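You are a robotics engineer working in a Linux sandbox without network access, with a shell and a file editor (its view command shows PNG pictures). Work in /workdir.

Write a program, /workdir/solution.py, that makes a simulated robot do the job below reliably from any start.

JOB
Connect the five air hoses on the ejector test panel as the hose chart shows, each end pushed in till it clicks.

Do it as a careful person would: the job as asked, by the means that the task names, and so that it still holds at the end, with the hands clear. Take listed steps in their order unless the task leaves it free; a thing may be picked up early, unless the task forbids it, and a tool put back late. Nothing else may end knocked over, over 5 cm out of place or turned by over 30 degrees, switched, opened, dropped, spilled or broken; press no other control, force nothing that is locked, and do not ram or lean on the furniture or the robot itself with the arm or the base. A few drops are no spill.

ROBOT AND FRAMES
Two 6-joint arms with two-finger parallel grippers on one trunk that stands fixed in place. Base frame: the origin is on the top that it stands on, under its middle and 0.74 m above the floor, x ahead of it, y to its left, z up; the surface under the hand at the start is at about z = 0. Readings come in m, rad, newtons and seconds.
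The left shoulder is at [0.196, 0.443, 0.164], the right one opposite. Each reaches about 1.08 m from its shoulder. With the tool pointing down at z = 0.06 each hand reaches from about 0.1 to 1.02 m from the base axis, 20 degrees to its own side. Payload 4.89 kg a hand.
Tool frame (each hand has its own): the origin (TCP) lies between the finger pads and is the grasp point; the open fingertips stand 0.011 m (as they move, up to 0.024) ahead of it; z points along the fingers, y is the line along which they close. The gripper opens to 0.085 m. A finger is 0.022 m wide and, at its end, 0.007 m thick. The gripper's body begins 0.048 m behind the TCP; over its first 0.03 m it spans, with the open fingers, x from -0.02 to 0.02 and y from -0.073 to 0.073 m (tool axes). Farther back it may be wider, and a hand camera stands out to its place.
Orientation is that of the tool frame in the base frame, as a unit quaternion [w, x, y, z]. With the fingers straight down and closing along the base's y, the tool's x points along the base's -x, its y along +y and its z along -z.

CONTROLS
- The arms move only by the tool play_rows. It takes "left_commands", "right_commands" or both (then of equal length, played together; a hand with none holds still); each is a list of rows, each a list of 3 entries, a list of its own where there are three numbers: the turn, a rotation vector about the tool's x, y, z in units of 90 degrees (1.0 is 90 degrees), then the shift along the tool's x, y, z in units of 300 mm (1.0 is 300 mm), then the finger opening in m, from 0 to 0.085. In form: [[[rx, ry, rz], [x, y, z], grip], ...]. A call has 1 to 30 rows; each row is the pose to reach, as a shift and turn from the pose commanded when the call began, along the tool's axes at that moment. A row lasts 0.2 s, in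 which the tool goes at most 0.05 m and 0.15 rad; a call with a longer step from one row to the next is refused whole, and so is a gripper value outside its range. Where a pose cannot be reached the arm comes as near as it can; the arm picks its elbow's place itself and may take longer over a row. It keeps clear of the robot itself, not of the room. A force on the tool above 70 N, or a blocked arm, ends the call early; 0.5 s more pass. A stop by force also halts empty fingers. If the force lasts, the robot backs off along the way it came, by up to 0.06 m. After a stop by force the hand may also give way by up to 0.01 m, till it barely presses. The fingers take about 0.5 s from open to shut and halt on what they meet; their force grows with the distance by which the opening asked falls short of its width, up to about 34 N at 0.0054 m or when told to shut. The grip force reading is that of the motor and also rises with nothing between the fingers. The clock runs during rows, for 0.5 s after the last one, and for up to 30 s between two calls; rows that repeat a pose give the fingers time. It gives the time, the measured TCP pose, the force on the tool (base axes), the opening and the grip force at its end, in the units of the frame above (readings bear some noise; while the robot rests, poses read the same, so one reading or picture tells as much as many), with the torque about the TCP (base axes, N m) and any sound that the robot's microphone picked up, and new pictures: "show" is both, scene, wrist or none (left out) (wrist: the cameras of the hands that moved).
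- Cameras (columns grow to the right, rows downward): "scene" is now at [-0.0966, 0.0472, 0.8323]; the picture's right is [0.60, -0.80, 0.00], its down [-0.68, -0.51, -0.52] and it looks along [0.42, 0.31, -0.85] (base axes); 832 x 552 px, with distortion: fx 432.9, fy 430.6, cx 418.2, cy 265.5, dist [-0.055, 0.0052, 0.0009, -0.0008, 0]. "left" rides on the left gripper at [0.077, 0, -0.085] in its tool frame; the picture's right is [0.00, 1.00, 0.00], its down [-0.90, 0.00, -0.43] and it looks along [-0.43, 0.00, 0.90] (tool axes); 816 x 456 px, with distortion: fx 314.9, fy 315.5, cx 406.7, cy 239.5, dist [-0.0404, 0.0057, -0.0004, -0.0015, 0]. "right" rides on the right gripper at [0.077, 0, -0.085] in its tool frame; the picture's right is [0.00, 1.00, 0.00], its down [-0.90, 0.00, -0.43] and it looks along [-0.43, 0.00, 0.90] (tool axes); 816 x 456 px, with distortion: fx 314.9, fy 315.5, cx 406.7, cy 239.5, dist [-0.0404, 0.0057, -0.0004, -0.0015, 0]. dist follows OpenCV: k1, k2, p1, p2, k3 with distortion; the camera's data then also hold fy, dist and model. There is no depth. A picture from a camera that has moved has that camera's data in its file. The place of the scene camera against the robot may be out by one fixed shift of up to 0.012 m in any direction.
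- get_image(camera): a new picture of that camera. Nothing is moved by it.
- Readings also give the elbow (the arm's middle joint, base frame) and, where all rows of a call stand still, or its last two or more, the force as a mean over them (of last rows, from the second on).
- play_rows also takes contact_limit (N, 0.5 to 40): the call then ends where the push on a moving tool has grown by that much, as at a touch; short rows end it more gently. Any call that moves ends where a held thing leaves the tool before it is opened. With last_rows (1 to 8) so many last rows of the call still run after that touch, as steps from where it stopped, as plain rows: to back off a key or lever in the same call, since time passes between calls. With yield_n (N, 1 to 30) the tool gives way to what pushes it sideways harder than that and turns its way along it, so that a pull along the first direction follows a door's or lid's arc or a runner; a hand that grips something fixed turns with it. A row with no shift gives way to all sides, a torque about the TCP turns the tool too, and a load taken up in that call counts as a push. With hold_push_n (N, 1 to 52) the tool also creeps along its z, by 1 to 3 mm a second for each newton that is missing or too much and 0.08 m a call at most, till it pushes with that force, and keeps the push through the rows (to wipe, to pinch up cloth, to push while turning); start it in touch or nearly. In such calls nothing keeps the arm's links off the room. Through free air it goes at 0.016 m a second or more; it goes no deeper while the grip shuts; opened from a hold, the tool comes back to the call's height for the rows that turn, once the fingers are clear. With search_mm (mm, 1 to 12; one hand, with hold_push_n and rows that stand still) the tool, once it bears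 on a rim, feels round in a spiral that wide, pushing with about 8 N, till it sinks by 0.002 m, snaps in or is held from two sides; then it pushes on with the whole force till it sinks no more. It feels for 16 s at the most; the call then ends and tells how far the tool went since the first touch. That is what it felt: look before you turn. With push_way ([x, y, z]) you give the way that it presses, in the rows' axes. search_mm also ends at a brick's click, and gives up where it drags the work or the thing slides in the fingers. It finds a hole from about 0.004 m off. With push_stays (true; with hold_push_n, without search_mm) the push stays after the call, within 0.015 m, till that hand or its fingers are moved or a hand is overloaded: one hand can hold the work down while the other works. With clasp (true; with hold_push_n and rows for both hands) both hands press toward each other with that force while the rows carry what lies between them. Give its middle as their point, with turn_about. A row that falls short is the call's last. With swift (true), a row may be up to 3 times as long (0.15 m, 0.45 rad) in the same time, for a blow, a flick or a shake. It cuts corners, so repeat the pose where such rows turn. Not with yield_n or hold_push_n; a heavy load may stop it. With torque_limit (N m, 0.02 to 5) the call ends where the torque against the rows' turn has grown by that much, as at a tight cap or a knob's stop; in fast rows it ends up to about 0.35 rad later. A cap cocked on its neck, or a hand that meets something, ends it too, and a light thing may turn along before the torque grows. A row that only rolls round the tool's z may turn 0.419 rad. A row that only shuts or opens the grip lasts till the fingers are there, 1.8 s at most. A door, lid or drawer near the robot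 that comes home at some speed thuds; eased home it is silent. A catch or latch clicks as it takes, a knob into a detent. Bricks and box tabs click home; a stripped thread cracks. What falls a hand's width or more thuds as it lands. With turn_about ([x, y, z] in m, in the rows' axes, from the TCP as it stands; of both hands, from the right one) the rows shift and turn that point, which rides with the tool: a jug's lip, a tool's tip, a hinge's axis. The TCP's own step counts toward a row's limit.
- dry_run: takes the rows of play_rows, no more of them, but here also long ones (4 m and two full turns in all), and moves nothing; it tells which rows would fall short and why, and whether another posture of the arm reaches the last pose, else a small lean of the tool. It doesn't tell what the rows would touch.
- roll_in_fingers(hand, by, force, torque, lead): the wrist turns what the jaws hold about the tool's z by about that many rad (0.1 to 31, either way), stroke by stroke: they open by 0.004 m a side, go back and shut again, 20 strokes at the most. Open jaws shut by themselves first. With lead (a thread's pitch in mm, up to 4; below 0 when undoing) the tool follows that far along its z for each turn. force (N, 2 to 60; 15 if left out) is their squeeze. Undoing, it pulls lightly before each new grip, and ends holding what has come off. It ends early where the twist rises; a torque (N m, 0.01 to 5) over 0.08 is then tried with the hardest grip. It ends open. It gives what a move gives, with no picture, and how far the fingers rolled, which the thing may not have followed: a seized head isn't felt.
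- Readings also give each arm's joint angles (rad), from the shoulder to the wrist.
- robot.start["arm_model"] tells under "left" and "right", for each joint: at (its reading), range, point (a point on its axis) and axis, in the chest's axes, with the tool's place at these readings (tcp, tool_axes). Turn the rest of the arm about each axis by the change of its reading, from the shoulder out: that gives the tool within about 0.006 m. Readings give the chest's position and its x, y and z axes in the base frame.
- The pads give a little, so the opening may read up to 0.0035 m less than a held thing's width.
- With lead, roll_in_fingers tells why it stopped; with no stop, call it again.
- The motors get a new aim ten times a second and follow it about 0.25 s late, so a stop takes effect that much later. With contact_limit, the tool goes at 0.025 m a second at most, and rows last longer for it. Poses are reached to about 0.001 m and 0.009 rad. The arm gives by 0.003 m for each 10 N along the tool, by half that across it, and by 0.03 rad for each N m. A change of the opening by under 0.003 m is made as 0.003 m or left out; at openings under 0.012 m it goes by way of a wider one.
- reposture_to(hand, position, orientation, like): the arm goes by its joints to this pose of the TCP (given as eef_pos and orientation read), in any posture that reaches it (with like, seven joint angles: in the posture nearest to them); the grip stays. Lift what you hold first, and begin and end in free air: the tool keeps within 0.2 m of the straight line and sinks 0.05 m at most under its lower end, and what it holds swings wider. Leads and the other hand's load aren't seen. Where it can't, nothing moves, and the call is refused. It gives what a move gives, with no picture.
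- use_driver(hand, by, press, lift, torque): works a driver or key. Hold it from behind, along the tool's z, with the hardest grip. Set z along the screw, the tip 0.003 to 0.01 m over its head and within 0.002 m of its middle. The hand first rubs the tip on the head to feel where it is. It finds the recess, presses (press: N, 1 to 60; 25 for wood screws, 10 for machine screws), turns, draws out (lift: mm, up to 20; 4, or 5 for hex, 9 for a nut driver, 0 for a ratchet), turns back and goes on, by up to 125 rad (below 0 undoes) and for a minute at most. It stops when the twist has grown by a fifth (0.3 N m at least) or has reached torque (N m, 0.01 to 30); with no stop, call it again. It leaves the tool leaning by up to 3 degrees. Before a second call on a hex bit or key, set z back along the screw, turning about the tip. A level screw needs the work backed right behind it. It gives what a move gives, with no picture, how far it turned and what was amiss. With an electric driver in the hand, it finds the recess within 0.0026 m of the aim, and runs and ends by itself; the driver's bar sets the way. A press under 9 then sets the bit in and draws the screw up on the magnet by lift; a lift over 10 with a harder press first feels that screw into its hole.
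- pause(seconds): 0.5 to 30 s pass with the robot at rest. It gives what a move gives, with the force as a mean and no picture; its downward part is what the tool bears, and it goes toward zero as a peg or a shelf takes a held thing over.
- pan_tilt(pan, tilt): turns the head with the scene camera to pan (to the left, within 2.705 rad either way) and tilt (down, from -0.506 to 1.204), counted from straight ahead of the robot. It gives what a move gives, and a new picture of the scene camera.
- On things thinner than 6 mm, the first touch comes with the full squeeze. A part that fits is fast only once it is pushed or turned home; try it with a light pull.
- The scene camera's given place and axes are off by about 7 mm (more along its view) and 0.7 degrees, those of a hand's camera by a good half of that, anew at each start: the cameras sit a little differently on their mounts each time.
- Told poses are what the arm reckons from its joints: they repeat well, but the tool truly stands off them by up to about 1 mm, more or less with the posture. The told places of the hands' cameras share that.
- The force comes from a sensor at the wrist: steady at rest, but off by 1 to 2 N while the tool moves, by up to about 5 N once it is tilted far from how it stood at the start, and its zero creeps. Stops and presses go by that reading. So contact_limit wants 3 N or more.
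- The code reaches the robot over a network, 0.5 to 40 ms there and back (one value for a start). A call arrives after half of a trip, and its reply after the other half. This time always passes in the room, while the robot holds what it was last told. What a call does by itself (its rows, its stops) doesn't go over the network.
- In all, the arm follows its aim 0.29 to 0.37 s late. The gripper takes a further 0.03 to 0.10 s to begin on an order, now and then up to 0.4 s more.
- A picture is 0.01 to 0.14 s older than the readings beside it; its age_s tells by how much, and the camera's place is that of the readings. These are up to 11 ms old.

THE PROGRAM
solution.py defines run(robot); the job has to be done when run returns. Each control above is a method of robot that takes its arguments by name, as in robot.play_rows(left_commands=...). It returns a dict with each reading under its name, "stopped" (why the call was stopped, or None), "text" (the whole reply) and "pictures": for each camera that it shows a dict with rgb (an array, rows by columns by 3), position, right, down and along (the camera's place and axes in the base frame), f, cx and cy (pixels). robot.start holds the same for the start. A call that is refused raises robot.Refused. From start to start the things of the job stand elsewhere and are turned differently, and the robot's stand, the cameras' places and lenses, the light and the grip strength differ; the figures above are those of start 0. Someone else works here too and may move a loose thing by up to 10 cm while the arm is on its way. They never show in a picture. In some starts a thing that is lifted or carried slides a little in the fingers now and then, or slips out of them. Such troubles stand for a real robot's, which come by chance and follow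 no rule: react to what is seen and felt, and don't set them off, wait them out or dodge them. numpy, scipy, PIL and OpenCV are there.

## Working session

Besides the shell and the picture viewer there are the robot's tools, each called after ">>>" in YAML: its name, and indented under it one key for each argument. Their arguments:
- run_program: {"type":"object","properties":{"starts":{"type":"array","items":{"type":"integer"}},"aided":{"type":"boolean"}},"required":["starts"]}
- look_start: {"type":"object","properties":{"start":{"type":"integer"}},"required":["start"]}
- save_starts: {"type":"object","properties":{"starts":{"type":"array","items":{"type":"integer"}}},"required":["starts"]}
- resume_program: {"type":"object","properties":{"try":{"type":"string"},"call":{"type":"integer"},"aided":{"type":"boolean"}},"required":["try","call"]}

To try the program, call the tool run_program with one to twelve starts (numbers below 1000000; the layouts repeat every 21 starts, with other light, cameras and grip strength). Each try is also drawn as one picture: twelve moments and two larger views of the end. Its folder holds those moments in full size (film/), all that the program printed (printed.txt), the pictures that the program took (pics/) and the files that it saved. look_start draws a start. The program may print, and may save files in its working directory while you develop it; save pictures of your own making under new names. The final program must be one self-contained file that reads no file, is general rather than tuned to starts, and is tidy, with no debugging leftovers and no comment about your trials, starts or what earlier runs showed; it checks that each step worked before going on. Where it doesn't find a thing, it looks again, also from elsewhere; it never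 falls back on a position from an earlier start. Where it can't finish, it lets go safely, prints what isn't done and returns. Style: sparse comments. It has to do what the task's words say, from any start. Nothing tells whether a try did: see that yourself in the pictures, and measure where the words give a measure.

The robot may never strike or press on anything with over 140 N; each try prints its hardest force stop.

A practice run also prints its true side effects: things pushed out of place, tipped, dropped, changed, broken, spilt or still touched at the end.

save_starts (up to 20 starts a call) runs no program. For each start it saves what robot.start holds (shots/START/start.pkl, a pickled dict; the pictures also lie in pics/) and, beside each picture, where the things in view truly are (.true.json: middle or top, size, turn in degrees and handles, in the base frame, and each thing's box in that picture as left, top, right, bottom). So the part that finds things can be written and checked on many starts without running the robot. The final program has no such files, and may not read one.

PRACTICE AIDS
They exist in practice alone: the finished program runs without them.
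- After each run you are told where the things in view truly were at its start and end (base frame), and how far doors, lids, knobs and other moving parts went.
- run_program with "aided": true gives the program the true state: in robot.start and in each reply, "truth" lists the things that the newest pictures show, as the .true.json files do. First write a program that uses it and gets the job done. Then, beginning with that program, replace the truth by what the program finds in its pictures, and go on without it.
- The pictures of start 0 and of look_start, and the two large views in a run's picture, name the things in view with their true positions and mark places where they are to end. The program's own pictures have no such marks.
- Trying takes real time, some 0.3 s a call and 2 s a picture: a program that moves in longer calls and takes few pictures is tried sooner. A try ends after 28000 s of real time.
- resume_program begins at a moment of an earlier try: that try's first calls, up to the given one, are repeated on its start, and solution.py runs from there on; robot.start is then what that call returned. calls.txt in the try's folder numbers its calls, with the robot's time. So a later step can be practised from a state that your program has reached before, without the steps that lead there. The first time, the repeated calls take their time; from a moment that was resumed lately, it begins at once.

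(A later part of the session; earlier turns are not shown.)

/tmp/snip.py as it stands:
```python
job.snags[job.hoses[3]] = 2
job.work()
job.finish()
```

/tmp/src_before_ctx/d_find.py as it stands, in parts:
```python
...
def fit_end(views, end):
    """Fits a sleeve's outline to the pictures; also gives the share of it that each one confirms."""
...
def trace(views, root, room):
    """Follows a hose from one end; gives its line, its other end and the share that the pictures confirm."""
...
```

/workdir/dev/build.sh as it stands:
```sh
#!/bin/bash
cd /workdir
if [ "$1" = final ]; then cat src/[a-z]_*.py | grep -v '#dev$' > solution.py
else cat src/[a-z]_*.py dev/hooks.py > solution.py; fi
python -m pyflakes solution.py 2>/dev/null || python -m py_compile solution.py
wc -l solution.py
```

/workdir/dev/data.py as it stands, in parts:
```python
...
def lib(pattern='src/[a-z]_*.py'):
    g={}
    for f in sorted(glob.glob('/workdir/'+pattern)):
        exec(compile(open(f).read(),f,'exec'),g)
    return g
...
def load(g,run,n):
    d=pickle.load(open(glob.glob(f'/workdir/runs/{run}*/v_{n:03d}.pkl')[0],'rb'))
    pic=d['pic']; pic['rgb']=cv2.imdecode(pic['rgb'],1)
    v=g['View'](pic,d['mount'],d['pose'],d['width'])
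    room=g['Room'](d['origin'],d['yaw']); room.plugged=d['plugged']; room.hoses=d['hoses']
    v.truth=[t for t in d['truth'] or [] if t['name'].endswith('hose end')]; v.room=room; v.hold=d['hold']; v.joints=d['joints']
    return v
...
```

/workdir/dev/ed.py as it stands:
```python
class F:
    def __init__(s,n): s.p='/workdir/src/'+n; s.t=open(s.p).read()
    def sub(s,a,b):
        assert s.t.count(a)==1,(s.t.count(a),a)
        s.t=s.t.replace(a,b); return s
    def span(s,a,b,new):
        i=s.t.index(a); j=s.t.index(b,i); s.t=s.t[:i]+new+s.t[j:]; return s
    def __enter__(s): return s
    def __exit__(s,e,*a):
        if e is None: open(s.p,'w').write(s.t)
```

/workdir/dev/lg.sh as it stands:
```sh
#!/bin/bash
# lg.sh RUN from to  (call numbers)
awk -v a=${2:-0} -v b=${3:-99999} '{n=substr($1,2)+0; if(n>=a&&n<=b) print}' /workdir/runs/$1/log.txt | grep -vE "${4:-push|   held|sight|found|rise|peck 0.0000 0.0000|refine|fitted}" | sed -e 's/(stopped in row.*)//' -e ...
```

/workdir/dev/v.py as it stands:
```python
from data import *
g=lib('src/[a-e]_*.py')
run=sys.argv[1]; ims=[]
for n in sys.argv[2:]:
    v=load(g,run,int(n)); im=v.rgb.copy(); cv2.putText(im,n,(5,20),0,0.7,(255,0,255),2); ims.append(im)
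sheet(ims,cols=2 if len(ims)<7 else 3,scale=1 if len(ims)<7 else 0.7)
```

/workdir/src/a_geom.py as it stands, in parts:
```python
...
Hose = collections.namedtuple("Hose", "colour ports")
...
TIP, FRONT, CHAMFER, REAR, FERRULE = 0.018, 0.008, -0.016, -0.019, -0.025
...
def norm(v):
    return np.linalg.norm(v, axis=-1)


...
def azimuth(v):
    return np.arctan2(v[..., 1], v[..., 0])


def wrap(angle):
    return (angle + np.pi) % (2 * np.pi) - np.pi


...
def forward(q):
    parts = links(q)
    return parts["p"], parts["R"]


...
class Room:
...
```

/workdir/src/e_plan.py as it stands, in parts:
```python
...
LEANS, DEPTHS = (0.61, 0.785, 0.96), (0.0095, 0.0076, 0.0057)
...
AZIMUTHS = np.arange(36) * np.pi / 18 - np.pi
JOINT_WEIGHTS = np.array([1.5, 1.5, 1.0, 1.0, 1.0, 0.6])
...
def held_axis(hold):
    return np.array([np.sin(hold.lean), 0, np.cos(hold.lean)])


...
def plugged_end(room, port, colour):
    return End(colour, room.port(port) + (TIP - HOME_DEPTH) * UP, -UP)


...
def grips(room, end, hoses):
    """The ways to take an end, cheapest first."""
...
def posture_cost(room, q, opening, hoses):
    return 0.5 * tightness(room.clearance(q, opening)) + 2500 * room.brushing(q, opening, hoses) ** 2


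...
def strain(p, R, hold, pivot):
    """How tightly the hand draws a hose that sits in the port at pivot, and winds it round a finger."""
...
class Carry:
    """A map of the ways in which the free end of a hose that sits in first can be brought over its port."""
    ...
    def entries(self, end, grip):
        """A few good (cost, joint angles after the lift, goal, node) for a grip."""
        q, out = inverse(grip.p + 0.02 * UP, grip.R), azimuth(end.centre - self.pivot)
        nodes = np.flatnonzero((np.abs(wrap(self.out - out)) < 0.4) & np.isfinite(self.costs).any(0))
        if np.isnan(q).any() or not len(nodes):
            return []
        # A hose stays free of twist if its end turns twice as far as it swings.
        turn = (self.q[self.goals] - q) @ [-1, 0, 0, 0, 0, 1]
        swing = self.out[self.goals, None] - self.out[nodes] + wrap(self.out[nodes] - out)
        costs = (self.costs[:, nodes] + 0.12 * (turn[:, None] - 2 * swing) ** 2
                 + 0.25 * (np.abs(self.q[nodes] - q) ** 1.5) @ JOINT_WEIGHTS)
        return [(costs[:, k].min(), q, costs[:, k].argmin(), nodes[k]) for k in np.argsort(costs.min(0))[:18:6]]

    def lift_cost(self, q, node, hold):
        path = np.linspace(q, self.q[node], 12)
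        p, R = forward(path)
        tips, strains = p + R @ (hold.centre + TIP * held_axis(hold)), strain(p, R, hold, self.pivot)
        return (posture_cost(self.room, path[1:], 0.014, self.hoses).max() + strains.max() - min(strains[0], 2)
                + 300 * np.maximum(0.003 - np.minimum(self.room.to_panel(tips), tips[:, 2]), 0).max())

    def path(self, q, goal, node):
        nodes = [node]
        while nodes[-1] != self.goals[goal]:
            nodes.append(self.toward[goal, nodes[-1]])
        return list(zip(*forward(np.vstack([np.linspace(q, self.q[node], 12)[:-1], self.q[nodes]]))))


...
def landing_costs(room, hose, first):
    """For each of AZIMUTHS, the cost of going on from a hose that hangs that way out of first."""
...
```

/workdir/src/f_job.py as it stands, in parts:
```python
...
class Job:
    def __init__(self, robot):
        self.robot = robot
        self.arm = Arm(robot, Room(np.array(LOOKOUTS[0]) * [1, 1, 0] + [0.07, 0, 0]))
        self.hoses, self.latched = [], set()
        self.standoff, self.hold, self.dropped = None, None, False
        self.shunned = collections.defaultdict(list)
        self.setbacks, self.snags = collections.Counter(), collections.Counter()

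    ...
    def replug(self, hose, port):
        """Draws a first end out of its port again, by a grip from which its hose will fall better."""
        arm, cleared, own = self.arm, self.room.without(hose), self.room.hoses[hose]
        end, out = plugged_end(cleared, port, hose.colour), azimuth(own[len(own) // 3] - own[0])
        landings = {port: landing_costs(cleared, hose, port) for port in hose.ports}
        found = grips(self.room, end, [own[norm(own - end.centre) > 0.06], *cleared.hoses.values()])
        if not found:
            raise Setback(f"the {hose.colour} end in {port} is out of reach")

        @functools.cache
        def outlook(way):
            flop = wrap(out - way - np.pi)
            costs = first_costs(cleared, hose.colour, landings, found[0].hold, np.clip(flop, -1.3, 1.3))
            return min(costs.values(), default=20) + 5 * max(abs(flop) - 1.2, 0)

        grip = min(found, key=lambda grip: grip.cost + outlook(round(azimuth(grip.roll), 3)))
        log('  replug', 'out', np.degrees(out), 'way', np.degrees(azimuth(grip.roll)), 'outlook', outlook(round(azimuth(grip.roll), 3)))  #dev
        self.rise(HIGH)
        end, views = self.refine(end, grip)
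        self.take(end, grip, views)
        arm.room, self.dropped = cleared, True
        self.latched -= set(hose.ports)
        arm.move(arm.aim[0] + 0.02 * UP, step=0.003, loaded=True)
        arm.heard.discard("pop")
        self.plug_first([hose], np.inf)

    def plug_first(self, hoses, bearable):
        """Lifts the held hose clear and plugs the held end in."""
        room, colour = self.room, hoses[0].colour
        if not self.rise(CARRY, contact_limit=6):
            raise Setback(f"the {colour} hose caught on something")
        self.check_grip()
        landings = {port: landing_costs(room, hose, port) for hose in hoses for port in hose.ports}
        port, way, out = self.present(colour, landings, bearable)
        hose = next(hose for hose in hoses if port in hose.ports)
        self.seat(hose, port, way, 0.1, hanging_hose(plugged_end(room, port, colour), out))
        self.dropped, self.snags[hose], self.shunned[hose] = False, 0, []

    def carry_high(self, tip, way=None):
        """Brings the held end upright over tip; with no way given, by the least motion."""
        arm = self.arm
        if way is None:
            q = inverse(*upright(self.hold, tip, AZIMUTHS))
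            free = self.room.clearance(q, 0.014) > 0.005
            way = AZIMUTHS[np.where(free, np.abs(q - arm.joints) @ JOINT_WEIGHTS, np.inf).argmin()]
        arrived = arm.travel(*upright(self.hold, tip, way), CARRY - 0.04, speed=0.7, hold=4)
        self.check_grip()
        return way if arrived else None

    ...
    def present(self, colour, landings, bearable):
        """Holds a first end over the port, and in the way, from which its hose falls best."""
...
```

```bash
cd /workdir; export OMP_NUM_THREADS=1; dev/lg.sh 023_start10 560 680 | head -50; sed -n 610,622p runs/023_start10/calls.txt | cut -c1-200; python dev/resume.py 023_start10 158 /tmp/snip.py
```

```text
[561 1013s p144]   closed 0.0127 31.3000 [ 1.13  0.78 -0.34] [ 0.      0.     -0.0001]
[561 1013s p144]   hold ([-0.0003  0.      0.0229], 0.6131)
[565 1020s p145]       !! None (heard: pop) [0.3981 0.1142 0.0872]
[575 1044s p147]   seat 2A way 0.0000 mouth-port [-0.1932 -0.4385  0.4529]
[591 1064s p147]       !! None (heard: snap) [0.3348 0.3793 0.0864]
[601 1080s p150]   traced 1.0000 [0.3297 0.5158 0.0222] [-0.5118  0.3632 -0.7786] err [-3.3  0.8 -2.8] yaw 145/153.0 tilt 38.9/39
[601 1080s p150]   arc [-11.0735 246.4235 -36.2715]
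[609 1096s p154]   inspect 1B False False [ 0.5255 -0.2312  2.2338] [0.85 0.38 0.22 0.57]
[609 1096s p154]   inspect LEFT BACK False True [-0.0173 -0.6473  0.27  ] [0.55 0.83 0.85 0.51]
[609 1096s p154]   inspect 2B False True [-0.1971  0.3522  0.5761] [0.85 0.81 0.54 0.94]
[609 1096s p154]   inspect RIGHT BACK False True [ 0.8435  0.5452 -0.332 ] [0.9  0.48 1.   0.96]
[609 1096s p154]   inspect LEFT OUT False True [-0.4018 -0.2025  0.1953] [0.8  0.91 0.96 0.86]
[609 1096s p154]   inspect 1A False True [ 0.5154 -0.3501  1.732 ] [0.79 0.76 0.73 0.33]
[609 1096s p154]   inspect RIGHT OUT True False [0. 0. 0.] [0. 0. 0. 0.]
[609 1096s p154]   inspect 2A False True [0.2077 0.0702 0.8206] [0.75 0.96 0.9  0.27]
[609 1096s p154] STEP blue ((2A, RIGHT OUT)) 2A
[615 1107s p157]   traced 0.9630 [0.332  0.5192 0.024 ] [-0.5206  0.4498 -0.7257] err [-1.   4.2 -1. ] yaw 139/153.0 tilt 43.5/39
[615 1107s p157]   plan second None out 84.6452 0.1379
[621 1119s p160]   plan second None out 84.6453 0.1372
[621 1119s p160] SETBACK the free end of the hose in 2A cannot be brought to RIGHT OUT
[631 1142s p164]   inspect 1B False True [ 0.664  -0.6528  1.2893] [0.42 0.54 0.71 0.81]
[631 1142s p164]   inspect LEFT BACK False True [ 0.0401 -0.1655  0.064 ] [0.87 0.92 0.22 0.88]
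[631 1142s p164]   inspect 2B False True [0.028  0.1624 0.852 ] [0.96 0.92 0.77 0.94]
[631 1142s p164]   inspect RIGHT BACK False True [ 0.9591  0.4831 -0.0396] [0.96 1.   0.92 0.92]
[631 1142s p164]   inspect LEFT OUT False True [-0.2467 -0.463   0.6076] [0.94 0.94 0.98 0.88]
[631 1142s p164]   inspect 1A False True [ 0.9831 -0.4219  1.0691] [0.94 0.33 0.96 0.8 ]
[631 1142s p164]   inspect 2A False True [0.544  0.1442 0.9816] [0.88 0.54 0.96 0.75]
[631 1142s p164] STEP blue ((2A, RIGHT OUT)) 2A
[637 1150s p167]   traced 1.0000 [0.3309 0.5171 0.0232] [-0.5646  0.3763 -0.7346] err [-2.1  2.1 -1.8] yaw 146/153.0 tilt 42.7/39
[643 1161s p170]   traced 1.0000 [0.3319 0.5152 0.0206] [-0.417   0.3169 -0.8519] err [-1.1  0.2 -4.4] yaw 143/153.0 tilt 31.6/39
[643 1161s p170]   plan second None out 84.2715 0.1364
[649 1172s p173]   plan second None out 84.5906 0.1367
[649 1172s p173] SETBACK the free end of the hose in 2A cannot be brought to RIGHT OUT
[659 1188s p177]   inspect 1B False True [ 0.3331 -0.7079  3.1843] [0.69 0.38 0.39 1.  ]
[659 1188s p177]   inspect LEFT BACK False True [-0.1024 -0.4623  1.6191] [0.33 0.81 0.59 0.92]
[659 1188s p177]   inspect 2B False True [-0.3025  0.4159  0.8102] [0.73 0.71 0.92 0.59]
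[659 1188s p177]   inspect RIGHT BACK False True [0.894 0.592 0.108] [0.92 0.85 0.42 0.96]
[659 1188s p177]   inspect LEFT OUT False True [-0.4015 -0.1769  0.5739] [0.96 0.89 0.84 0.88]
[659 1188s p177]   inspect 1A False True [ 0.6277 -0.4162  1.3181] [0.96 0.94 0.8  0.69]
[659 1188s p177]   inspect 2A False True [0.2347 0.1808 1.2258] [0.9  0.84 0.76 0.79]
[659 1188s p177] STEP blue ((2A, RIGHT OUT)) 2A
[665 1198s p180]   traced 0.9630 [0.3308 0.5197 0.0247] [-0.5151  0.4782 -0.7113] err [-2.2  4.7 -0.3] yaw 137/153.0 tilt 44.7/39
[665 1198s p180]   plan second None out 84.2497 0.1368
[671 1211s p183]   plan second None out 84.6258 0.1374
[671 1211s p183] SETBACK the free end of the hose in 2A cannot be brought to RIGHT OUT
[674 1218s p183] DONE 7 setbacks 6
610 1096.4 s get_image
611 1099.0 s play_rows
612 1099.0 s get_image
613 1102.0 s play_rows
614 1102.1 s get_image
615 1106.9 s play_rows
616 1107.0 s get_image
617 1111.6 s play_rows
618 1111.6 s get_image
619 1114.5 s play_rows
620 1114.5 s get_image
621 1118.8 s play_rows
622 1118.8 s get_image
1799 solution.py
```

>>> resume_program:
  try: "023_start10"
  call: 618
  aided: true

```text
start 10: the program ran to its end; ended at 1974 s after 481 calls; force stops 0; side effects: none; picture: runs/025_start10/film.png
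truly, at the start (base frame, m): black hose middle [0.502, 0.662, 0.007]; black hose end middle [0.372, 0.63, 0.007], turned -70.0 degrees; black hose end middle [0.634, 0.69, 0.007], turned -81.0 degrees; blue hose middle [0.326, 0.672, 0.004]; blue hose end middle [0.201, 0.721, 0.006], turned -109.0 degrees; blue hose end middle [0.451, 0.624, 0.007], turned -114.0 degrees; yellow hose middle [0.327, 0.613, 0.004]; yellow hose end middle [0.2, 0.657, 0.007], turned -108.0 degrees; yellow hose end middle [0.456, 0.574, 0.007], turned -108.0 degrees; blue hose middle [0.345, 0.128, 0.004]; blue hose end middle [0.211, 0.131, 0.006], turned -90.0 degrees; blue hose end middle [0.48, 0.131, 0.006], turned -90.0 degrees; yellow hose middle [0.404, 0.166, 0.004]; yellow hose end middle [0.273, 0.195, 0.007], turned -101.0 degrees; yellow hose end middle [0.536, 0.142, 0.007], turned -101.0 degrees; yellow cloth middle [0.344, -0.187, 0.021], its own corners [[0.382, -0.146, 0.055], [0.292, -0.112, 0.03], [0.294, -0.246, 0.005], [0.382, -0.28, 0.014]], 29% lying open
truly, at the end (base frame, m): black hose end middle [0.579, 0.673, 0.007], turned 95.0 degrees; blue hose middle [0.329, 0.475, 0.136]; blue hose end middle [0.32, 0.426, 0.069], turned -127.0 degrees; yellow hose middle [0.276, 0.483, 0.137]; yellow hose end middle [0.27, 0.426, 0.07], turned -5.0 degrees; blue hose middle [0.4, 0.239, 0.098]; blue hose end middle [0.429, 0.238, 0.013], turned 37.0 degrees; blue hose end middle [0.345, 0.268, 0.063], turned 112.0 degrees; yellow hose middle [0.279, 0.327, 0.136]; yellow hose end middle [0.27, 0.379, 0.069], turned -15.0 degrees; yellow hose end middle [0.275, 0.268, 0.063], turned 74.0 degrees; yellow cloth middle [0.344, -0.187, 0.021], its own corners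 [[0.382, -0.146, 0.055], [0.292, -0.112, 0.03], [0.294, -0.246, 0.005], [0.382, -0.28, 0.014]], 29% lying open; laundry tray middle [0.275, -0.255, 0.015], turned -90.0 degrees; hose chart middle [0.642, 0.403, 0.133], turned -90.0 degrees; blue cloth middle [0.219, -0.189, 0.02], its own corners [[0.287, -0.112, 0.009], [0.167, -0.113, 0.027], [0.14, -0.243, 0.03], [0.295, -0.252, 0.009]], 33% lying open
the blue end clicked in RIGHT OUT
the free end of the hose in RIGHT OUT cannot be brought to 2A
the blue end clicked in RIGHT OUT
the free end of the hose in RIGHT OUT cannot be brought to 2A
the blue end clicked in RIGHT OUT
the free end of the hose in RIGHT OUT cannot be brought to 2A
the blue end clicked in RIGHT OUT
the free end of the hose in RIGHT OUT cannot be brought to 2A
the blue end clicked in RIGHT OUT
the free end of the hose in RIGHT OUT cannot be brought to 2A
the blue end clicked in RIGHT OUT
the free end of the hose in RIGHT OUT cannot be brought to 2A
the blue end clicked in RIGHT OUT
the free end of the hose in RIGHT OUT cannot be brought to 2A
the blue end clicked in RIGHT OUT
the free end of the hose in RIGHT OUT cannot be brought to 2A
not done: the blue hose from 2A to RIGHT OUT
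not done: the black hose from P to AIR
```

```bash
cd /workdir; dev/lg.sh 025_start10 0 200 | grep -v traced
```

```text
[0 0s p0] STEP (blue, (2A, RIGHT OUT)) 2A 2
[0 0s p0]   replug out 87.8532 way -30.0000 outlook 1.8122
[5 1124s p2]   grip 0.1916 [0.3325 0.3726 0.0867] lean 0.6100 depth 0.0095 skew 0.0000 roll [ 0.866 -0.5    0.   ] back [ 0.866 -0.5    0.   ]
[7 1128s p3]   standoff [0.3208 0.3792 0.0685] [ 0.0015 -0.0158 -0.9999] (0.9444, 0.9630, 0.8545) err [ 0.8  0.2 -0.5] yaw -85/-147.0 tilt 0.9/1
[12 1136s p3]   closed 0.0127 31.8000 [ 1.57  0.1  -0.55] [0. 0. 0.]
[12 1136s p3]   hold ([-0.0001  0.      0.0231], 0.6019)
[14 1138s p4]       !! None (heard: pop) [0.3323 0.3731 0.1072] F [ 1.6  1.4 -0.4] M [-0.2   0.21  0.16]
[20 1158s p6]   flop -44.0000 now None None best (RIGHT OUT, 5) 2.5559
[26 1171s p8]   flop -42.0000 now (RIGHT OUT, 5) 2.6311 best (RIGHT OUT, 5) 2.6311
[30 1177s p10]   seat RIGHT OUT way -130.0000 mouth-port [0.6593 0.0294 0.6375]
[47 1198s p10]       !! None (heard: snap) [0.3369 0.2581 0.081 ] F [ 5.62 -2.26 10.74] M [0.02 0.1  0.09]
[51 1204s p10] STEP (blue, (2A, RIGHT OUT)) RIGHT OUT 0
[57 1214s p13]   plan second 29.6789 out -18.2115 0.0903
[57 1214s p13] SETBACK the free end of the hose in RIGHT OUT cannot be brought to 2A
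[58 1218s p13] STEP (blue, (2A, RIGHT OUT)) RIGHT OUT 2
[58 1218s p13]   replug out -14.3042 way -120.0000 outlook 2.2235
[62 1229s p15]   grip 0.5523 [0.3386 0.2551 0.0795] lean 0.7850 depth 0.0095 skew 0.0000 roll [-0.5   -0.866  0.   ] back [-0.5   -0.866  0.   ]
[64 1232s p16]   standoff [0.3464 0.268  0.0622] [ 0.0087  0.016  -0.9998] (1.0000, 0.9808, 0.9636) err [ 1.4 -0.  -0.8] yaw 62/111.0 tilt 1.0/1
[69 1239s p16]   closed 0.0127 32.1000 [ 0.7  -0.04  0.37] [0.     0.     0.0001]
[69 1239s p16]   hold ([0.0006 0.     0.023 ], 0.7842)
[71 1241s p17]       !! None (heard: pop) [0.3384 0.2547 0.0988] F [ 1.4 -1.1 -1. ] M [0.18 0.14 0.18]
[77 1261s p19]   flop -48.0000 now None None best (RIGHT OUT, 6) 2.4425
[83 1271s p21]   flop -52.0000 now (RIGHT OUT, 6) 2.1204 best (RIGHT OUT, 6) 2.1204
[87 1278s p23]   seat RIGHT OUT way -120.0000 mouth-port [0.4853 0.2155 0.7356]
[102 1296s p23]       !! None (heard: snap) [0.3381 0.2549 0.0791] F [1.77 0.38 9.72] M [0.07 0.1  0.09]
[106 1302s p23] STEP (blue, (2A, RIGHT OUT)) RIGHT OUT 0
[112 1312s p26]   plan second 29.9522 out -18.6897 0.0905
[112 1312s p26] SETBACK the free end of the hose in RIGHT OUT cannot be brought to 2A
[113 1314s p26] STEP (blue, (2A, RIGHT OUT)) RIGHT OUT 2
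[113 1314s p26]   replug out -12.8829 way -120.0000 outlook 2.1062
[117 1326s p28]   grip 0.5523 [0.3386 0.2551 0.0795] lean 0.7850 depth 0.0095 skew 0.0000 roll [-0.5   -0.866  0.   ] back [-0.5   -0.866  0.   ]
[119 1328s p29]   standoff [0.3466 0.2683 0.0622] [-0.0056 -0.0017 -1.    ] (1.0000, 0.9808, 1.0000) err [ 1.6  0.3 -0.8] yaw -163/112.0 tilt 0.3/2
[124 1336s p29]   closed 0.0127 32.1000 [ 0.3  -0.2   0.52] [-0.0001  0.      0.0001]
[124 1336s p29]   hold ([0.0009 0.     0.0233], 0.7809)
[126 1338s p30]       !! None (heard: pop) [0.339  0.2549 0.099 ] F [ 1.2 -0.9 -0.7] M [0.12 0.13 0.15]
[132 1357s p32]   flop -48.0000 now None None best (RIGHT OUT, 6) 2.4249
[138 1368s p34]   flop -50.0000 now (RIGHT OUT, 6) 2.1781 best (RIGHT OUT, 6) 2.1781
[142 1374s p36]   seat RIGHT OUT way -120.0000 mouth-port [0.6739 0.2967 0.7512]
[157 1392s p36]       !! None (heard: snap) [0.3382 0.2548 0.0794] F [ 1.2  -0.84  9.43] M [0.11 0.1  0.13]
[161 1398s p36] STEP (blue, (2A, RIGHT OUT)) RIGHT OUT 0
[167 1408s p39]   plan second 30.0375 out -19.2491 0.0906
[167 1408s p39] SETBACK the free end of the hose in RIGHT OUT cannot be brought to 2A
[176 1426s p43]   inspect 1B False True [ 0.0603 -0.5449  1.1019] [0.88 0.46 1.   0.86]
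[176 1426s p43]   inspect LEFT BACK False True [ 0.1051 -0.6466  1.1097] [0.33 1.   0.96 0.84]
[176 1426s p43]   inspect 2B False True [-0.4522  0.2737  0.9741] [0.9  0.69 1.   0.59]
[176 1426s p43]   inspect RIGHT BACK False True [0.6291 0.7333 0.634 ] [0.68 0.71 0.64 0.46]
[176 1426s p43]   inspect LEFT OUT False True [-0.5454 -0.8507  0.632 ] [0.85 0.94 0.48 0.94]
[176 1426s p43]   inspect 1A False True [ 0.6731 -0.6202  1.4496] [0.84 0.82 0.88 0.7 ]
[176 1426s p43]   inspect RIGHT OUT False True [ 0.3836  0.2726 -0.188 ] [0.77 0.65 0.84 0.69]
[176 1426s p43] STEP (blue, (2A, RIGHT OUT)) RIGHT OUT 2
[176 1426s p43]   replug out -12.8829 way -120.0000 outlook 2.1062
[180 1437s p45]   grip 0.5523 [0.3386 0.2551 0.0795] lean 0.7850 depth 0.0095 skew 0.0000 roll [-0.5   -0.866  0.   ] back [-0.5   -0.866  0.   ]
[182 1440s p46]   standoff [0.3465 0.2681 0.0622] [-0.0018  0.0039 -1.    ] (1.0000, 1.0000, 1.0000) err [ 1.5  0.1 -0.8] yaw 115/112.0 tilt 0.2/2
[185 1445s p46]   closed 0.0127 31.8000 [0.85 0.71 0.33] [-0.0002  0.0002  0.0001]
[185 1445s p46]   hold ([0.0019 0.     0.023 ], 0.7890)
[187 1447s p47]       !! None (heard: pop) [0.339  0.2544 0.0999] F [ 1.2 -0.6 -0.2] M [0.06 0.17 0.13]
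[193 1468s p49]   flop -50.0000 now None None best (RIGHT OUT, 6) 2.1804
[199 1478s p51]   flop -48.0000 now (RIGHT OUT, 6) 2.4272 best (RIGHT OUT, 6) 2.4272
```

View /workdir/runs/025_start10/film.png

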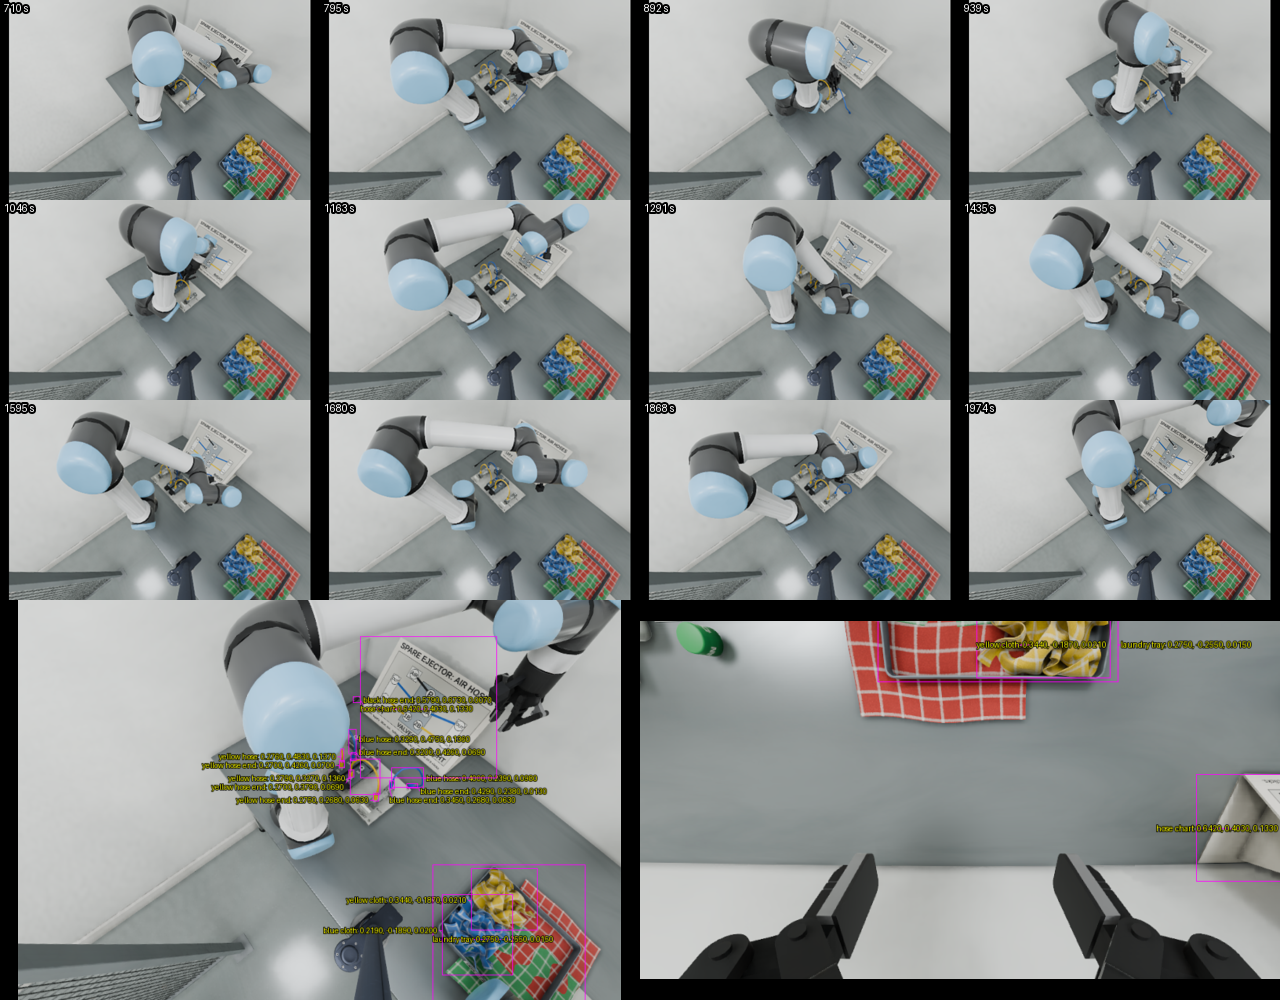

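```bash
cd /workdir; export OMP_NUM_THREADS=1; dev/lg.sh 025_start10 14 60 "push|rise" | cut -c1-250; cd dev; python v.py 025_start10 6 8 11 12 13 14
```

```text
[14 1138s p4]       !! None (heard: pop) [0.3323 0.3731 0.1072] F [ 1.6  1.4 -0.4] M [-0.2   0.21  0.16]
[20 1158s p6]    held err [ 0.3  0.1 -1.2] yaw -10/-157.0 tilt 0.1/0 (true flop -64 reach 0.079 dz -0.108) belief 2.1645
[20 1158s p6]   flop -44.0000 now None None best (RIGHT OUT, 5) 2.5559
[26 1171s p8]    held err [ 0.3 -0.3 -1. ] yaw 17/113.0 tilt 0.3/1 (true flop -65 reach 0.080 dz -0.108) belief 2.2384
[26 1171s p8]   flop -42.0000 now (RIGHT OUT, 5) 2.6311 best (RIGHT OUT, 5) 2.6311
[28 1174s p9]    held err [ 0.1  0.2 -0.6] yaw 17/113.0 tilt 0.3/1 (true flop 49 reach 0.159 dz -0.102, true flop -65 reach 0.079 dz -0.108)
[28 1174s p9]    sight -0.4541 -1.8090 0.3949 0.0673
[30 1177s p10]    held err [ 0.3  0.6 -1.3] yaw 15/113.0 tilt 0.4/1 (true flop 49 reach 0.160 dz -0.021, true flop -67 reach 0.087 dz -0.075)
[30 1177s p10]    sight -0.7142 -1.5502 0.3313 0.0814
[30 1177s p10]   seat RIGHT OUT way -130.0000 mouth-port [0.6593 0.0294 0.6375]
[30 1177s p10]     peck 0.0000 0.0000
[47 1198s p10]       !! None (heard: snap) [0.3369 0.2581 0.081 ] F [ 5.62 -2.26 10.74] M [0.02 0.1  0.09]
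[51 1204s p10] STEP (blue, (2A, RIGHT OUT)) RIGHT OUT 0
[57 1214s p13]   traced 1.0000 [0.4313 0.2438 0.0146] [-0.0367  0.8594 -0.5099] err [1.3 4.8 2.6] yaw 92/37.0 tilt 59.3/51
[57 1214s p13]   fitted (0.9615, 0.9423, 0.9273) err [2.  1.1 0.4] yaw 94/37.0 tilt 50.0/51
[57 1214s p13]   plan second 29.6789 out -18.2115 0.0903
[57 1214s p13] SETBACK the free end of the hose in RIGHT OUT cannot be brought to 2A
[58 1218s p13] STEP (blue, (2A, RIGHT OUT)) RIGHT OUT 2
[58 1218s p13]   replug out -14.3042 way -120.0000 outlook 2.2235
```

View /workdir/dev/m1.png

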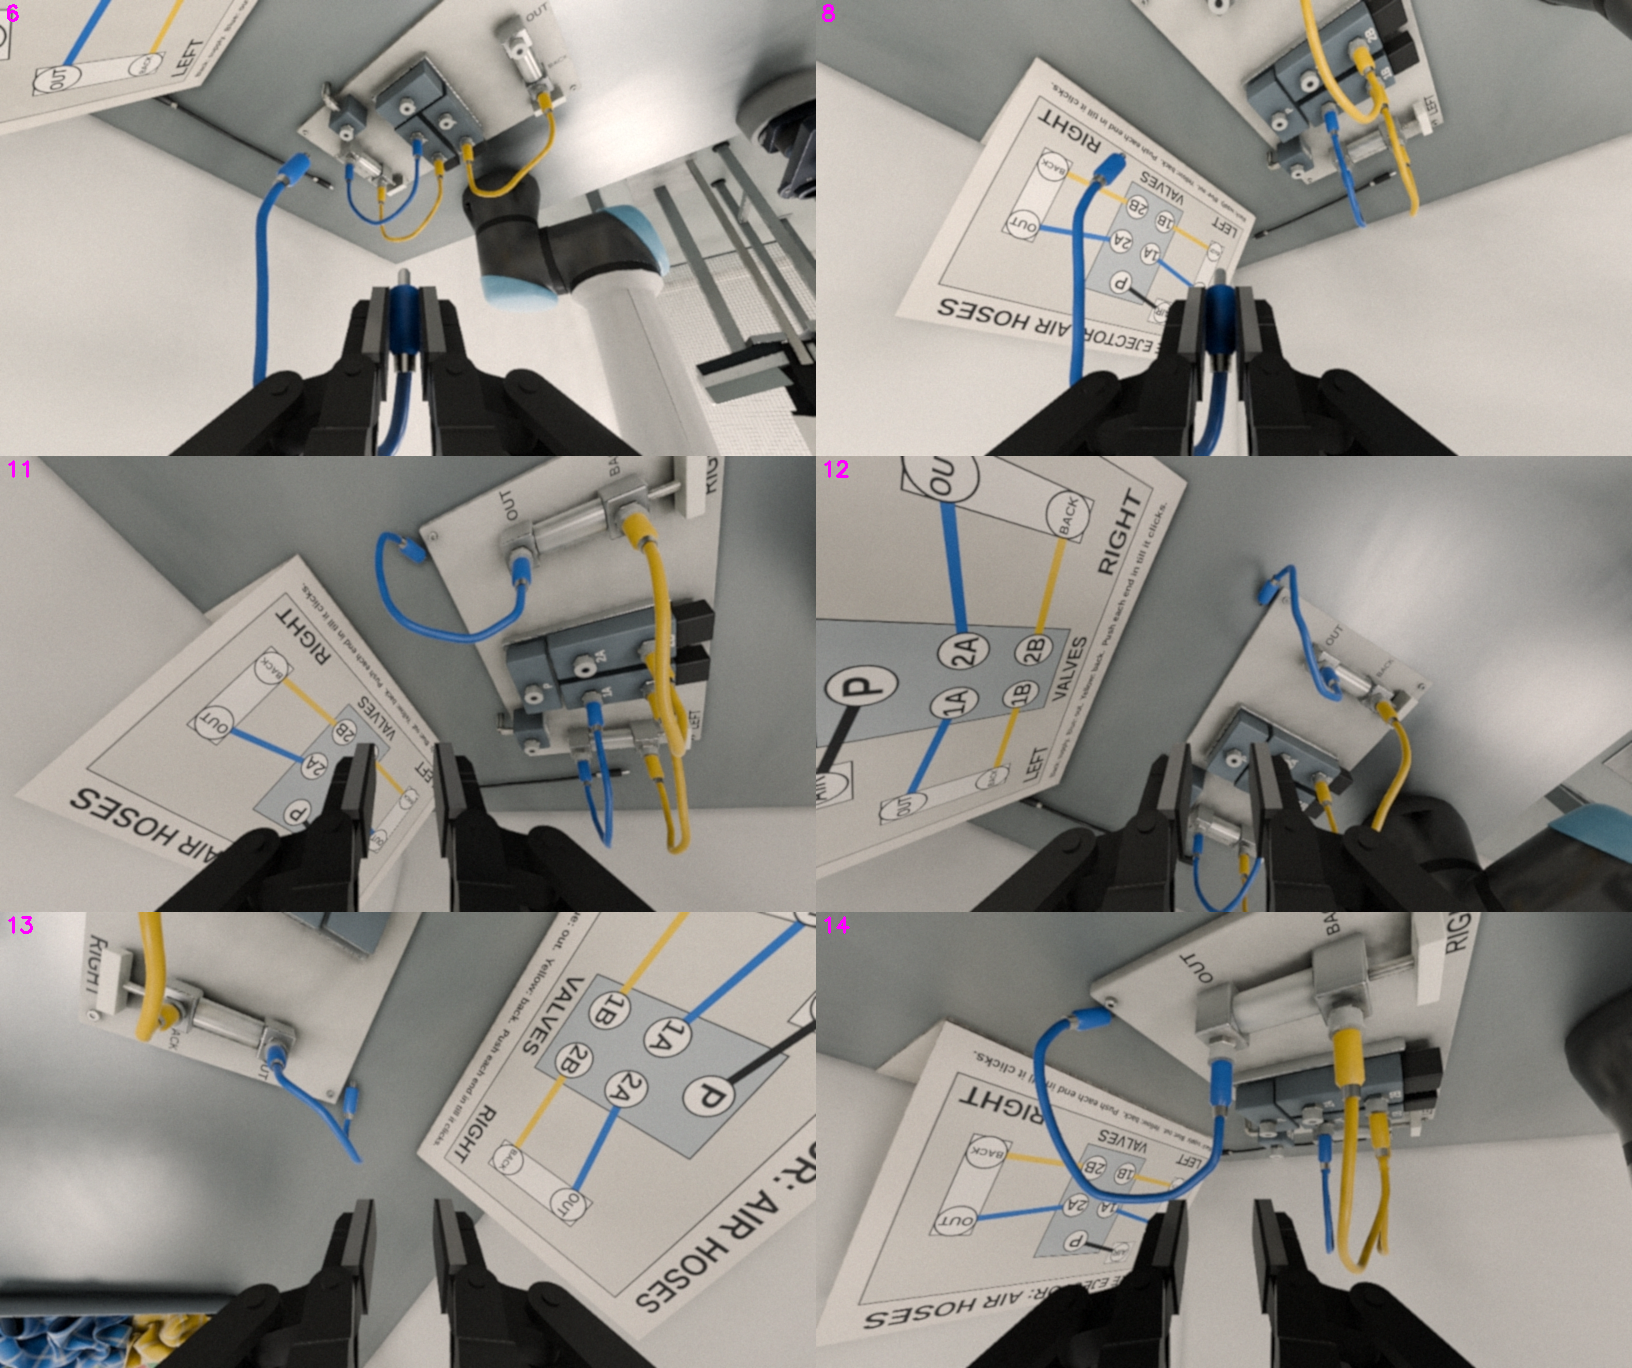

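```bash
cd /workdir/dev; export OMP_NUM_THREADS=1; cat data.py; cat > t30.py <<'E'
from data import *
import pickle,sys
g=lib('src/[a-f]_*.py'); globals().update({k:v for k,v in g.items() if not k.startswith('__')})
np.set_printoptions(precision=3,suppress=True,linewidth=200)
d=pickle.load(open('/workdir/runs/025_start10/v_014.pkl','rb'))
room=Room(d['origin'],d['yaw']); room.plugged=d['plugged']; room.hoses={Hose(*k):v for k,v in d['hoses'].items()}; room.swing_limit=d['limit']
hose=Hose('blue',('2A','RIGHT OUT')); first='RIGHT OUT'
views=[load(g,'025_start10',n) for n in (11,12,13)]
pts,end,share=trace(views,plugged_end(room,first,'blue'),room); end=fit_end(views,fit_end(views,end)[0])[0]; print(end)
own=room.hoses[hose]=pts
carries={lean:Carry(room,hose,first,lean) for lean in LEANS}
hoses=[own[norm(own-end.centre)>0.05],*carries[LEANS[0]].hoses]
gs=grips(room,end,hoses); print(len(gs))
seen=set()
for grip in gs:
    kind=(*np.round(grip.roll,2),grip.hold.lean,grip.skew)
    if kind in seen: continue
    seen.add(kind)
    c=carries[grip.hold.lean]
    es=c.entries(end,grip)
    print(round(grip.cost,2),grip.roll,grip.hold.lean,'strain0',strain(grip.p,grip.R,grip.hold,c.pivot).round(2),[(round(e[0],1),round(c.lift_cost(e[1],e[3],grip.hold),1)) for e in es])
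E
python t30.py | head -50
```

```text
import pickle, glob, re, numpy as np, sys, os
sys.path.insert(0,'/workdir')
def lib(pattern='src/[a-z]_*.py'):
    g={}
    for f in sorted(glob.glob('/workdir/'+pattern)):
        exec(compile(open(f).read(),f,'exec'),g)
    return g
def survey(g,k,names=('top','c0','c1','c2','c3','r','chart','l')):
    d=glob.glob(f'/workdir/runs/01[012]_start{k}')[0]
    txt=open(d+'/printed.txt').read()
    nums=[float(x) for x in re.findall(r'-?\d+\.?\d*(?:e[-+]\d+)?',[l for l in txt.split('\n') if l.startswith('RESULT')][0])]
    mount=np.array(nums[:6]); room=g['Room'](nums[6:9],nums[9])
    views={}; truth={}
    for n in names:
        pic,pose,w,t=pickle.load(open(f'{d}/v_{n}.pkl','rb'))
        views[n]=g['View'](pic,mount,pose,w)
        for e in t or []:
            if e['name'].endswith('hose end'): truth[tuple(np.round(e['centre'],2))]=e
    return views,room,list(truth.values())
import cv2
def load(g,run,n):
    d=pickle.load(open(glob.glob(f'/workdir/runs/{run}*/v_{n:03d}.pkl')[0],'rb'))
    pic=d['pic']; pic['rgb']=cv2.imdecode(pic['rgb'],1)
    v=g['View'](pic,d['mount'],d['pose'],d['width'])
    room=g['Room'](d['origin'],d['yaw']); room.plugged=d['plugged']; room.hoses=d['hoses']
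    v.truth=[t for t in d['truth'] or [] if t['name'].endswith('hose end')]; v.room=room; v.hold=d['hold']; v.joints=d['joints']
    return v
def sheet(ims,name='m1.png',cols=2,scale=1):
    ims=[cv2.resize(i,None,fx=scale,fy=scale,interpolation=cv2.INTER_AREA if scale<1 else cv2.INTER_CUBIC) for i in ims]
    while len(ims)%cols: ims.append(ims[0]*0)
    cv2.imwrite('/workdir/dev/'+name,np.vstack([np.hstack(ims[i:i+cols]) for i in range(0,len(ims),cols)])[:,:,::-1])
End(colour='blue', centre=array([0.432, 0.24 , 0.012]), axis=array([-0.052,  0.765, -0.642]))
72
0.76 [0.462 0.589 0.663] 0.96 strain0 0.35 [(np.float64(2.5), np.float64(28.5)), (np.float64(2.5), np.float64(26.4)), (np.float64(2.6), np.float64(26.5))]
1.15 [0.676 0.501 0.541] 0.785 strain0 0.02 [(np.float64(2.3), np.float64(30.9)), (np.float64(2.4), np.float64(28.5)), (np.float64(2.4), np.float64(28.6))]
1.38 [0.676 0.501 0.541] 0.96 strain0 0.02 [(np.float64(2.6), np.float64(29.5)), (np.float64(2.6), np.float64(26.0)), (np.float64(2.6), np.float64(26.5))]
2.07 [0.843 0.379 0.382] 0.61 strain0 0.0 [(np.float64(2.2), np.float64(32.0)), (np.float64(2.2), np.float64(30.6)), (np.float64(2.2), np.float64(30.8))]
2.09 [0.462 0.589 0.663] 0.785 strain0 0.35 [(np.float64(2.2), np.float64(29.6)), (np.float64(2.3), np.float64(30.0)), (np.float64(2.3), np.float64(27.9))]
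2.72 [0.676 0.501 0.541] 0.61 strain0 0.02 [(np.float64(2.0), np.float64(30.9)), (np.float64(2.0), np.float64(30.4)), (np.float64(2.0), np.float64(28.1))]
3.17 [0.217 0.637 0.74 ] 0.96 strain0 1.09 [(np.float64(2.4), np.float64(27.2)), (np.float64(2.5), np.float64(27.8)), (np.float64(2.5), np.float64(26.4))]
4.01 [0.462 0.589 0.663] 0.61 strain0 0.35 [(np.float64(1.8), np.float64(28.8)), (np.float64(1.9), np.float64(27.2)), (np.float64(1.9), np.float64(29.4))]
6.67 [0.217 0.637 0.74 ] 0.785 strain0 1.09 [(np.float64(2.1), np.float64(26.3)), (np.float64(2.1), np.float64(26.5)), (np.float64(2.2), np.float64(26.3))]
6.94 [-0.042  0.641  0.766] 0.96 strain0 2.24 [(np.float64(2.3), np.float64(25.4)), (np.float64(2.4), np.float64(24.9)), (np.float64(2.4), np.float64(24.9))]
7.48 [0.217 0.637 0.74 ] 0.61 strain0 1.09 [(np.float64(1.7), np.float64(27.3)), (np.float64(1.7), np.float64(26.0)), (np.float64(1.7), np.float64(26.6))]
8.15 [-0.042  0.641  0.766] 0.61 strain0 2.24 [(np.float64(1.6), np.float64(24.8)), (np.float64(1.6), np.float64(25.5)), (np.float64(1.6), np.float64(25.1))]
9.16 [-0.299  0.602  0.741] 0.785 strain0 3.81 [(np.float64(1.9), np.float64(24.7)), (np.float64(1.9), np.float64(25.1)), (np.float64(1.9), np.float64(24.9))]
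9.42 [-0.042  0.641  0.766] 0.785 strain0 2.24 [(np.float64(2.0), np.float64(25.2)), (np.float64(2.0), np.float64(25.7)), (np.float64(2.0), np.float64(25.9))]
```

```bash
cd /workdir/dev; export OMP_NUM_THREADS=1; python - <<'E'
from ed import F
with F('e_plan.py') as f:
    f.sub("""        costs = (self.costs[:, nodes] + 0.12 * (turn[:, None] - 2 * swing) ** 2
                 + 0.25 * (np.abs(self.q[nodes] - q) ** 1.5) @ JOINT_WEIGHTS)
        return [(costs[:, k].min(), q, costs[:, k].argmin(), nodes[k]) for k in np.argsort(costs.min(0))[:18:6]]
""","""        strains = strain(*forward(np.linspace(q, self.q[nodes], 6)), grip.hold, self.pivot)
        costs = (self.costs[:, nodes] + 0.12 * (turn[:, None] - 2 * swing) ** 2
                 + 0.25 * (np.abs(self.q[nodes] - q) ** 1.5) @ JOINT_WEIGHTS
                 + strains.max(0) - np.minimum(strains[0], 2))
        return [(costs[:, k].min(), q, costs[:, k].argmin(), nodes[k]) for k in np.argsort(costs.min(0))[:18:6]]
""")
    f.sub("""        tips, strains = p + R @ (hold.centre + TIP * held_axis(hold)), strain(p, R, hold, self.pivot)
        return (posture_cost(self.room, path[1:], 0.014, self.hoses).max() + strains.max() - min(strains[0], 2)
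""","""        tips = p + R @ (hold.centre + TIP * held_axis(hold))
        return (posture_cost(self.room, path[1:], 0.014, self.hoses).max()
""")
E
sed -i 's/np.linspace(q, self.q\[nodes\], 6)/np.linspace(q, self.q[nodes], 8)/' ../src/e_plan.py
python t30.py | head -12
```

```text
End(colour='blue', centre=array([0.432, 0.24 , 0.012]), axis=array([-0.052,  0.765, -0.642]))
72
0.76 [0.462 0.589 0.663] 0.96 strain0 0.35 [(np.float64(6.5), np.float64(0.0)), (np.float64(7.8), np.float64(0.0)), (np.float64(9.1), np.float64(0.0))]
1.15 [0.676 0.501 0.541] 0.785 strain0 0.02 [(np.float64(6.9), np.float64(0.0)), (np.float64(9.0), np.float64(0.0)), (np.float64(9.0), np.float64(0.0))]
1.38 [0.676 0.501 0.541] 0.96 strain0 0.02 [(np.float64(5.6), np.float64(0.0)), (np.float64(6.3), np.float64(0.0)), (np.float64(7.1), np.float64(0.1))]
2.07 [0.843 0.379 0.382] 0.61 strain0 0.0 [(np.float64(27.2), np.float64(0.0)), (np.float64(27.5), np.float64(0.0)), (np.float64(27.9), np.float64(0.0))]
2.09 [0.462 0.589 0.663] 0.785 strain0 0.35 [(np.float64(9.2), np.float64(0.0)), (np.float64(9.2), np.float64(0.0)), (np.float64(9.2), np.float64(0.0))]
2.72 [0.676 0.501 0.541] 0.61 strain0 0.02 [(np.float64(10.6), np.float64(0.0)), (np.float64(27.2), np.float64(0.0)), (np.float64(27.6), np.float64(0.0))]
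3.17 [0.217 0.637 0.74 ] 0.96 strain0 1.09 [(np.float64(26.8), np.float64(0.0)), (np.float64(27.0), np.float64(0.0)), (np.float64(27.2), np.float64(0.0))]
4.01 [0.462 0.589 0.663] 0.61 strain0 0.35 [(np.float64(26.8), np.float64(0.0)), (np.float64(26.9), np.float64(0.0)), (np.float64(27.1), np.float64(0.0))]
6.67 [0.217 0.637 0.74 ] 0.785 strain0 1.09 [(np.float64(9.4), np.float64(0.0)), (np.float64(9.4), np.float64(0.0)), (np.float64(9.5), np.float64(0.0))]
6.94 [-0.042  0.641  0.766] 0.96 strain0 2.24 [(np.float64(26.5), np.float64(0.0)), (np.float64(26.6), np.float64(0.0)), (np.float64(26.7), np.float64(0.0))]
```

```bash
cd /workdir/dev; export OMP_NUM_THREADS=1; python - <<'E'
import pickle,glob
s=pickle.load(open(glob.glob('/workdir/shots/*/start.pkl')[0],'rb'))
for j in s['arm_model']['left'] if isinstance(s['arm_model']['left'],list) else s['arm_model']['left'].items(): print(j)
E
cat >> t30.py <<'E'
grip=gs[0]; c=carries[grip.hold.lean]
for e in c.entries(end,grip):
    print(np.degrees(e[1]).round(), np.degrees(c.q[e[3]]).round(), np.degrees(c.q[c.goals[e[2]]]).round(), c.costs[e[2],e[3]], np.degrees(c.out[e[3]]))
print([(round(np.degrees(azimuth(forward(c.q[k])[1][:,0]))), np.degrees(c.q[k][5]).round(), c.costs[i,k].round(2)) for i,k in enumerate(c.goals)])
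E
python t30.py | tail -5
```

```text
('at', [-1.80293, -0.69831, 0.0, 2.11883, 1.42017, 1.57097, -1.80327])
('range', [[-2.96706, 2.96706], [-1.65806, 1.95477], [0.0, 0.0], [0.03491, 2.86234], [-1.15192, 4.76475], [-2.96706, 2.96706], [-3.05433, 3.05433]])
('point', [[0.06, 0.42, 0.0], [0.1943, 0.4518, 0.0], [0.1943, 0.4518, 0.0], [0.1297, 0.1557, 0.3256], [0.0405, 0.5329, 0.3842], [0.1641, 0.5621, 0.3842], [0.1411, 0.6594, 0.2842]])
('axis', [[0.0, 0.0, -1.0], [-0.9732, -0.2301, 0.0], [0.0, 0.0, 0.0], [-0.9732, -0.2301, 0.0], [0.9732, 0.2301, 0.0], [-0.2301, 0.9732, -0.0003], [0.0001, 0.0004, 1.0]])
('slides', [False, False, False, False, False, False, False])
('tcp', [0.1411, 0.6593, 0.1422])
('tool_axes', [[-1.0, 0.0002, 0.0001], [0.0002, 1.0, -0.0004], [-0.0001, -0.0004, -1.0]])
9.42 [-0.042  0.641  0.766] 0.785 strain0 2.24 [(np.float64(9.7), np.float64(0.0)), (np.float64(9.7), np.float64(0.0)), (np.float64(9.7), np.float64(0.0))]
[   4.   15.  117.  108.   86. -101.] [ 17.  28.  93.  68. 109. 166.] [ -7.  12. 115.  74. 104. 170.] 0.8613429890684117 -7.222811868309447
[   4.   15.  117.  108.   86. -101.] [ 16.  32.  87.  66. 109. 166.] [ -7.  12. 115.  74. 104. 170.] 0.8519042923329576 -7.222811868309447
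[   4.   15.  117.  108.   86. -101.] [ 28.  33.  85.  68. 116. 160.] [ -7.  12. 115.  74. 104. 170.] 0.9761958028107974 -37.22281186830945
[(-50, np.float64(154.0), np.float64(1.99)), (-40, np.float64(159.0), np.float64(1.46)), (-30, np.float64(163.0), np.float64(1.02)), (-20, np.float64(167.0), np.float64(0.68)), (-10, np.float64(170.0), np.float64(0.42))]
```

```bash
cd /workdir/dev; export OMP_NUM_THREADS=1; python - <<'E'
from ed import F
with F('f_job.py') as f:
    f.sub("""        landings = {port: landing_costs(cleared, hose, port) for port in hose.ports}
""","""        landings = self.landings(cleared, [hose])
""")
    f.sub("""        landings = {port: landing_costs(room, hose, port) for hose in hoses for port in hose.ports}
        port, way, out = self.present(colour, landings, bearable)
        hose = next(hose for hose in hoses if port in hose.ports)
""","""        port, way, out = self.present(colour, self.landings(room, hoses), bearable)
        hose = next(hose for hose in hoses if port in hose.ports)
        self.tried[port].append(out)
""")
    f.sub("""    def carry_high(self, tip, way=None):
""","""    def landings(self, room, hoses):
        return {port: landing_costs(room, hose, port) + sum(
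            2.5 * np.exp(-(wrap(AZIMUTHS - out) / 0.5) ** 2) for out in self.tried[port])
            for hose in hoses for port in hose.ports}

    def carry_high(self, tip, way=None):
""")
    f.sub("""        self.shunned = collections.defaultdict(list)
""","""        self.shunned, self.tried = collections.defaultdict(list), collections.defaultdict(list)
""")
E
./build.sh
```

```text
1806 solution.py
```

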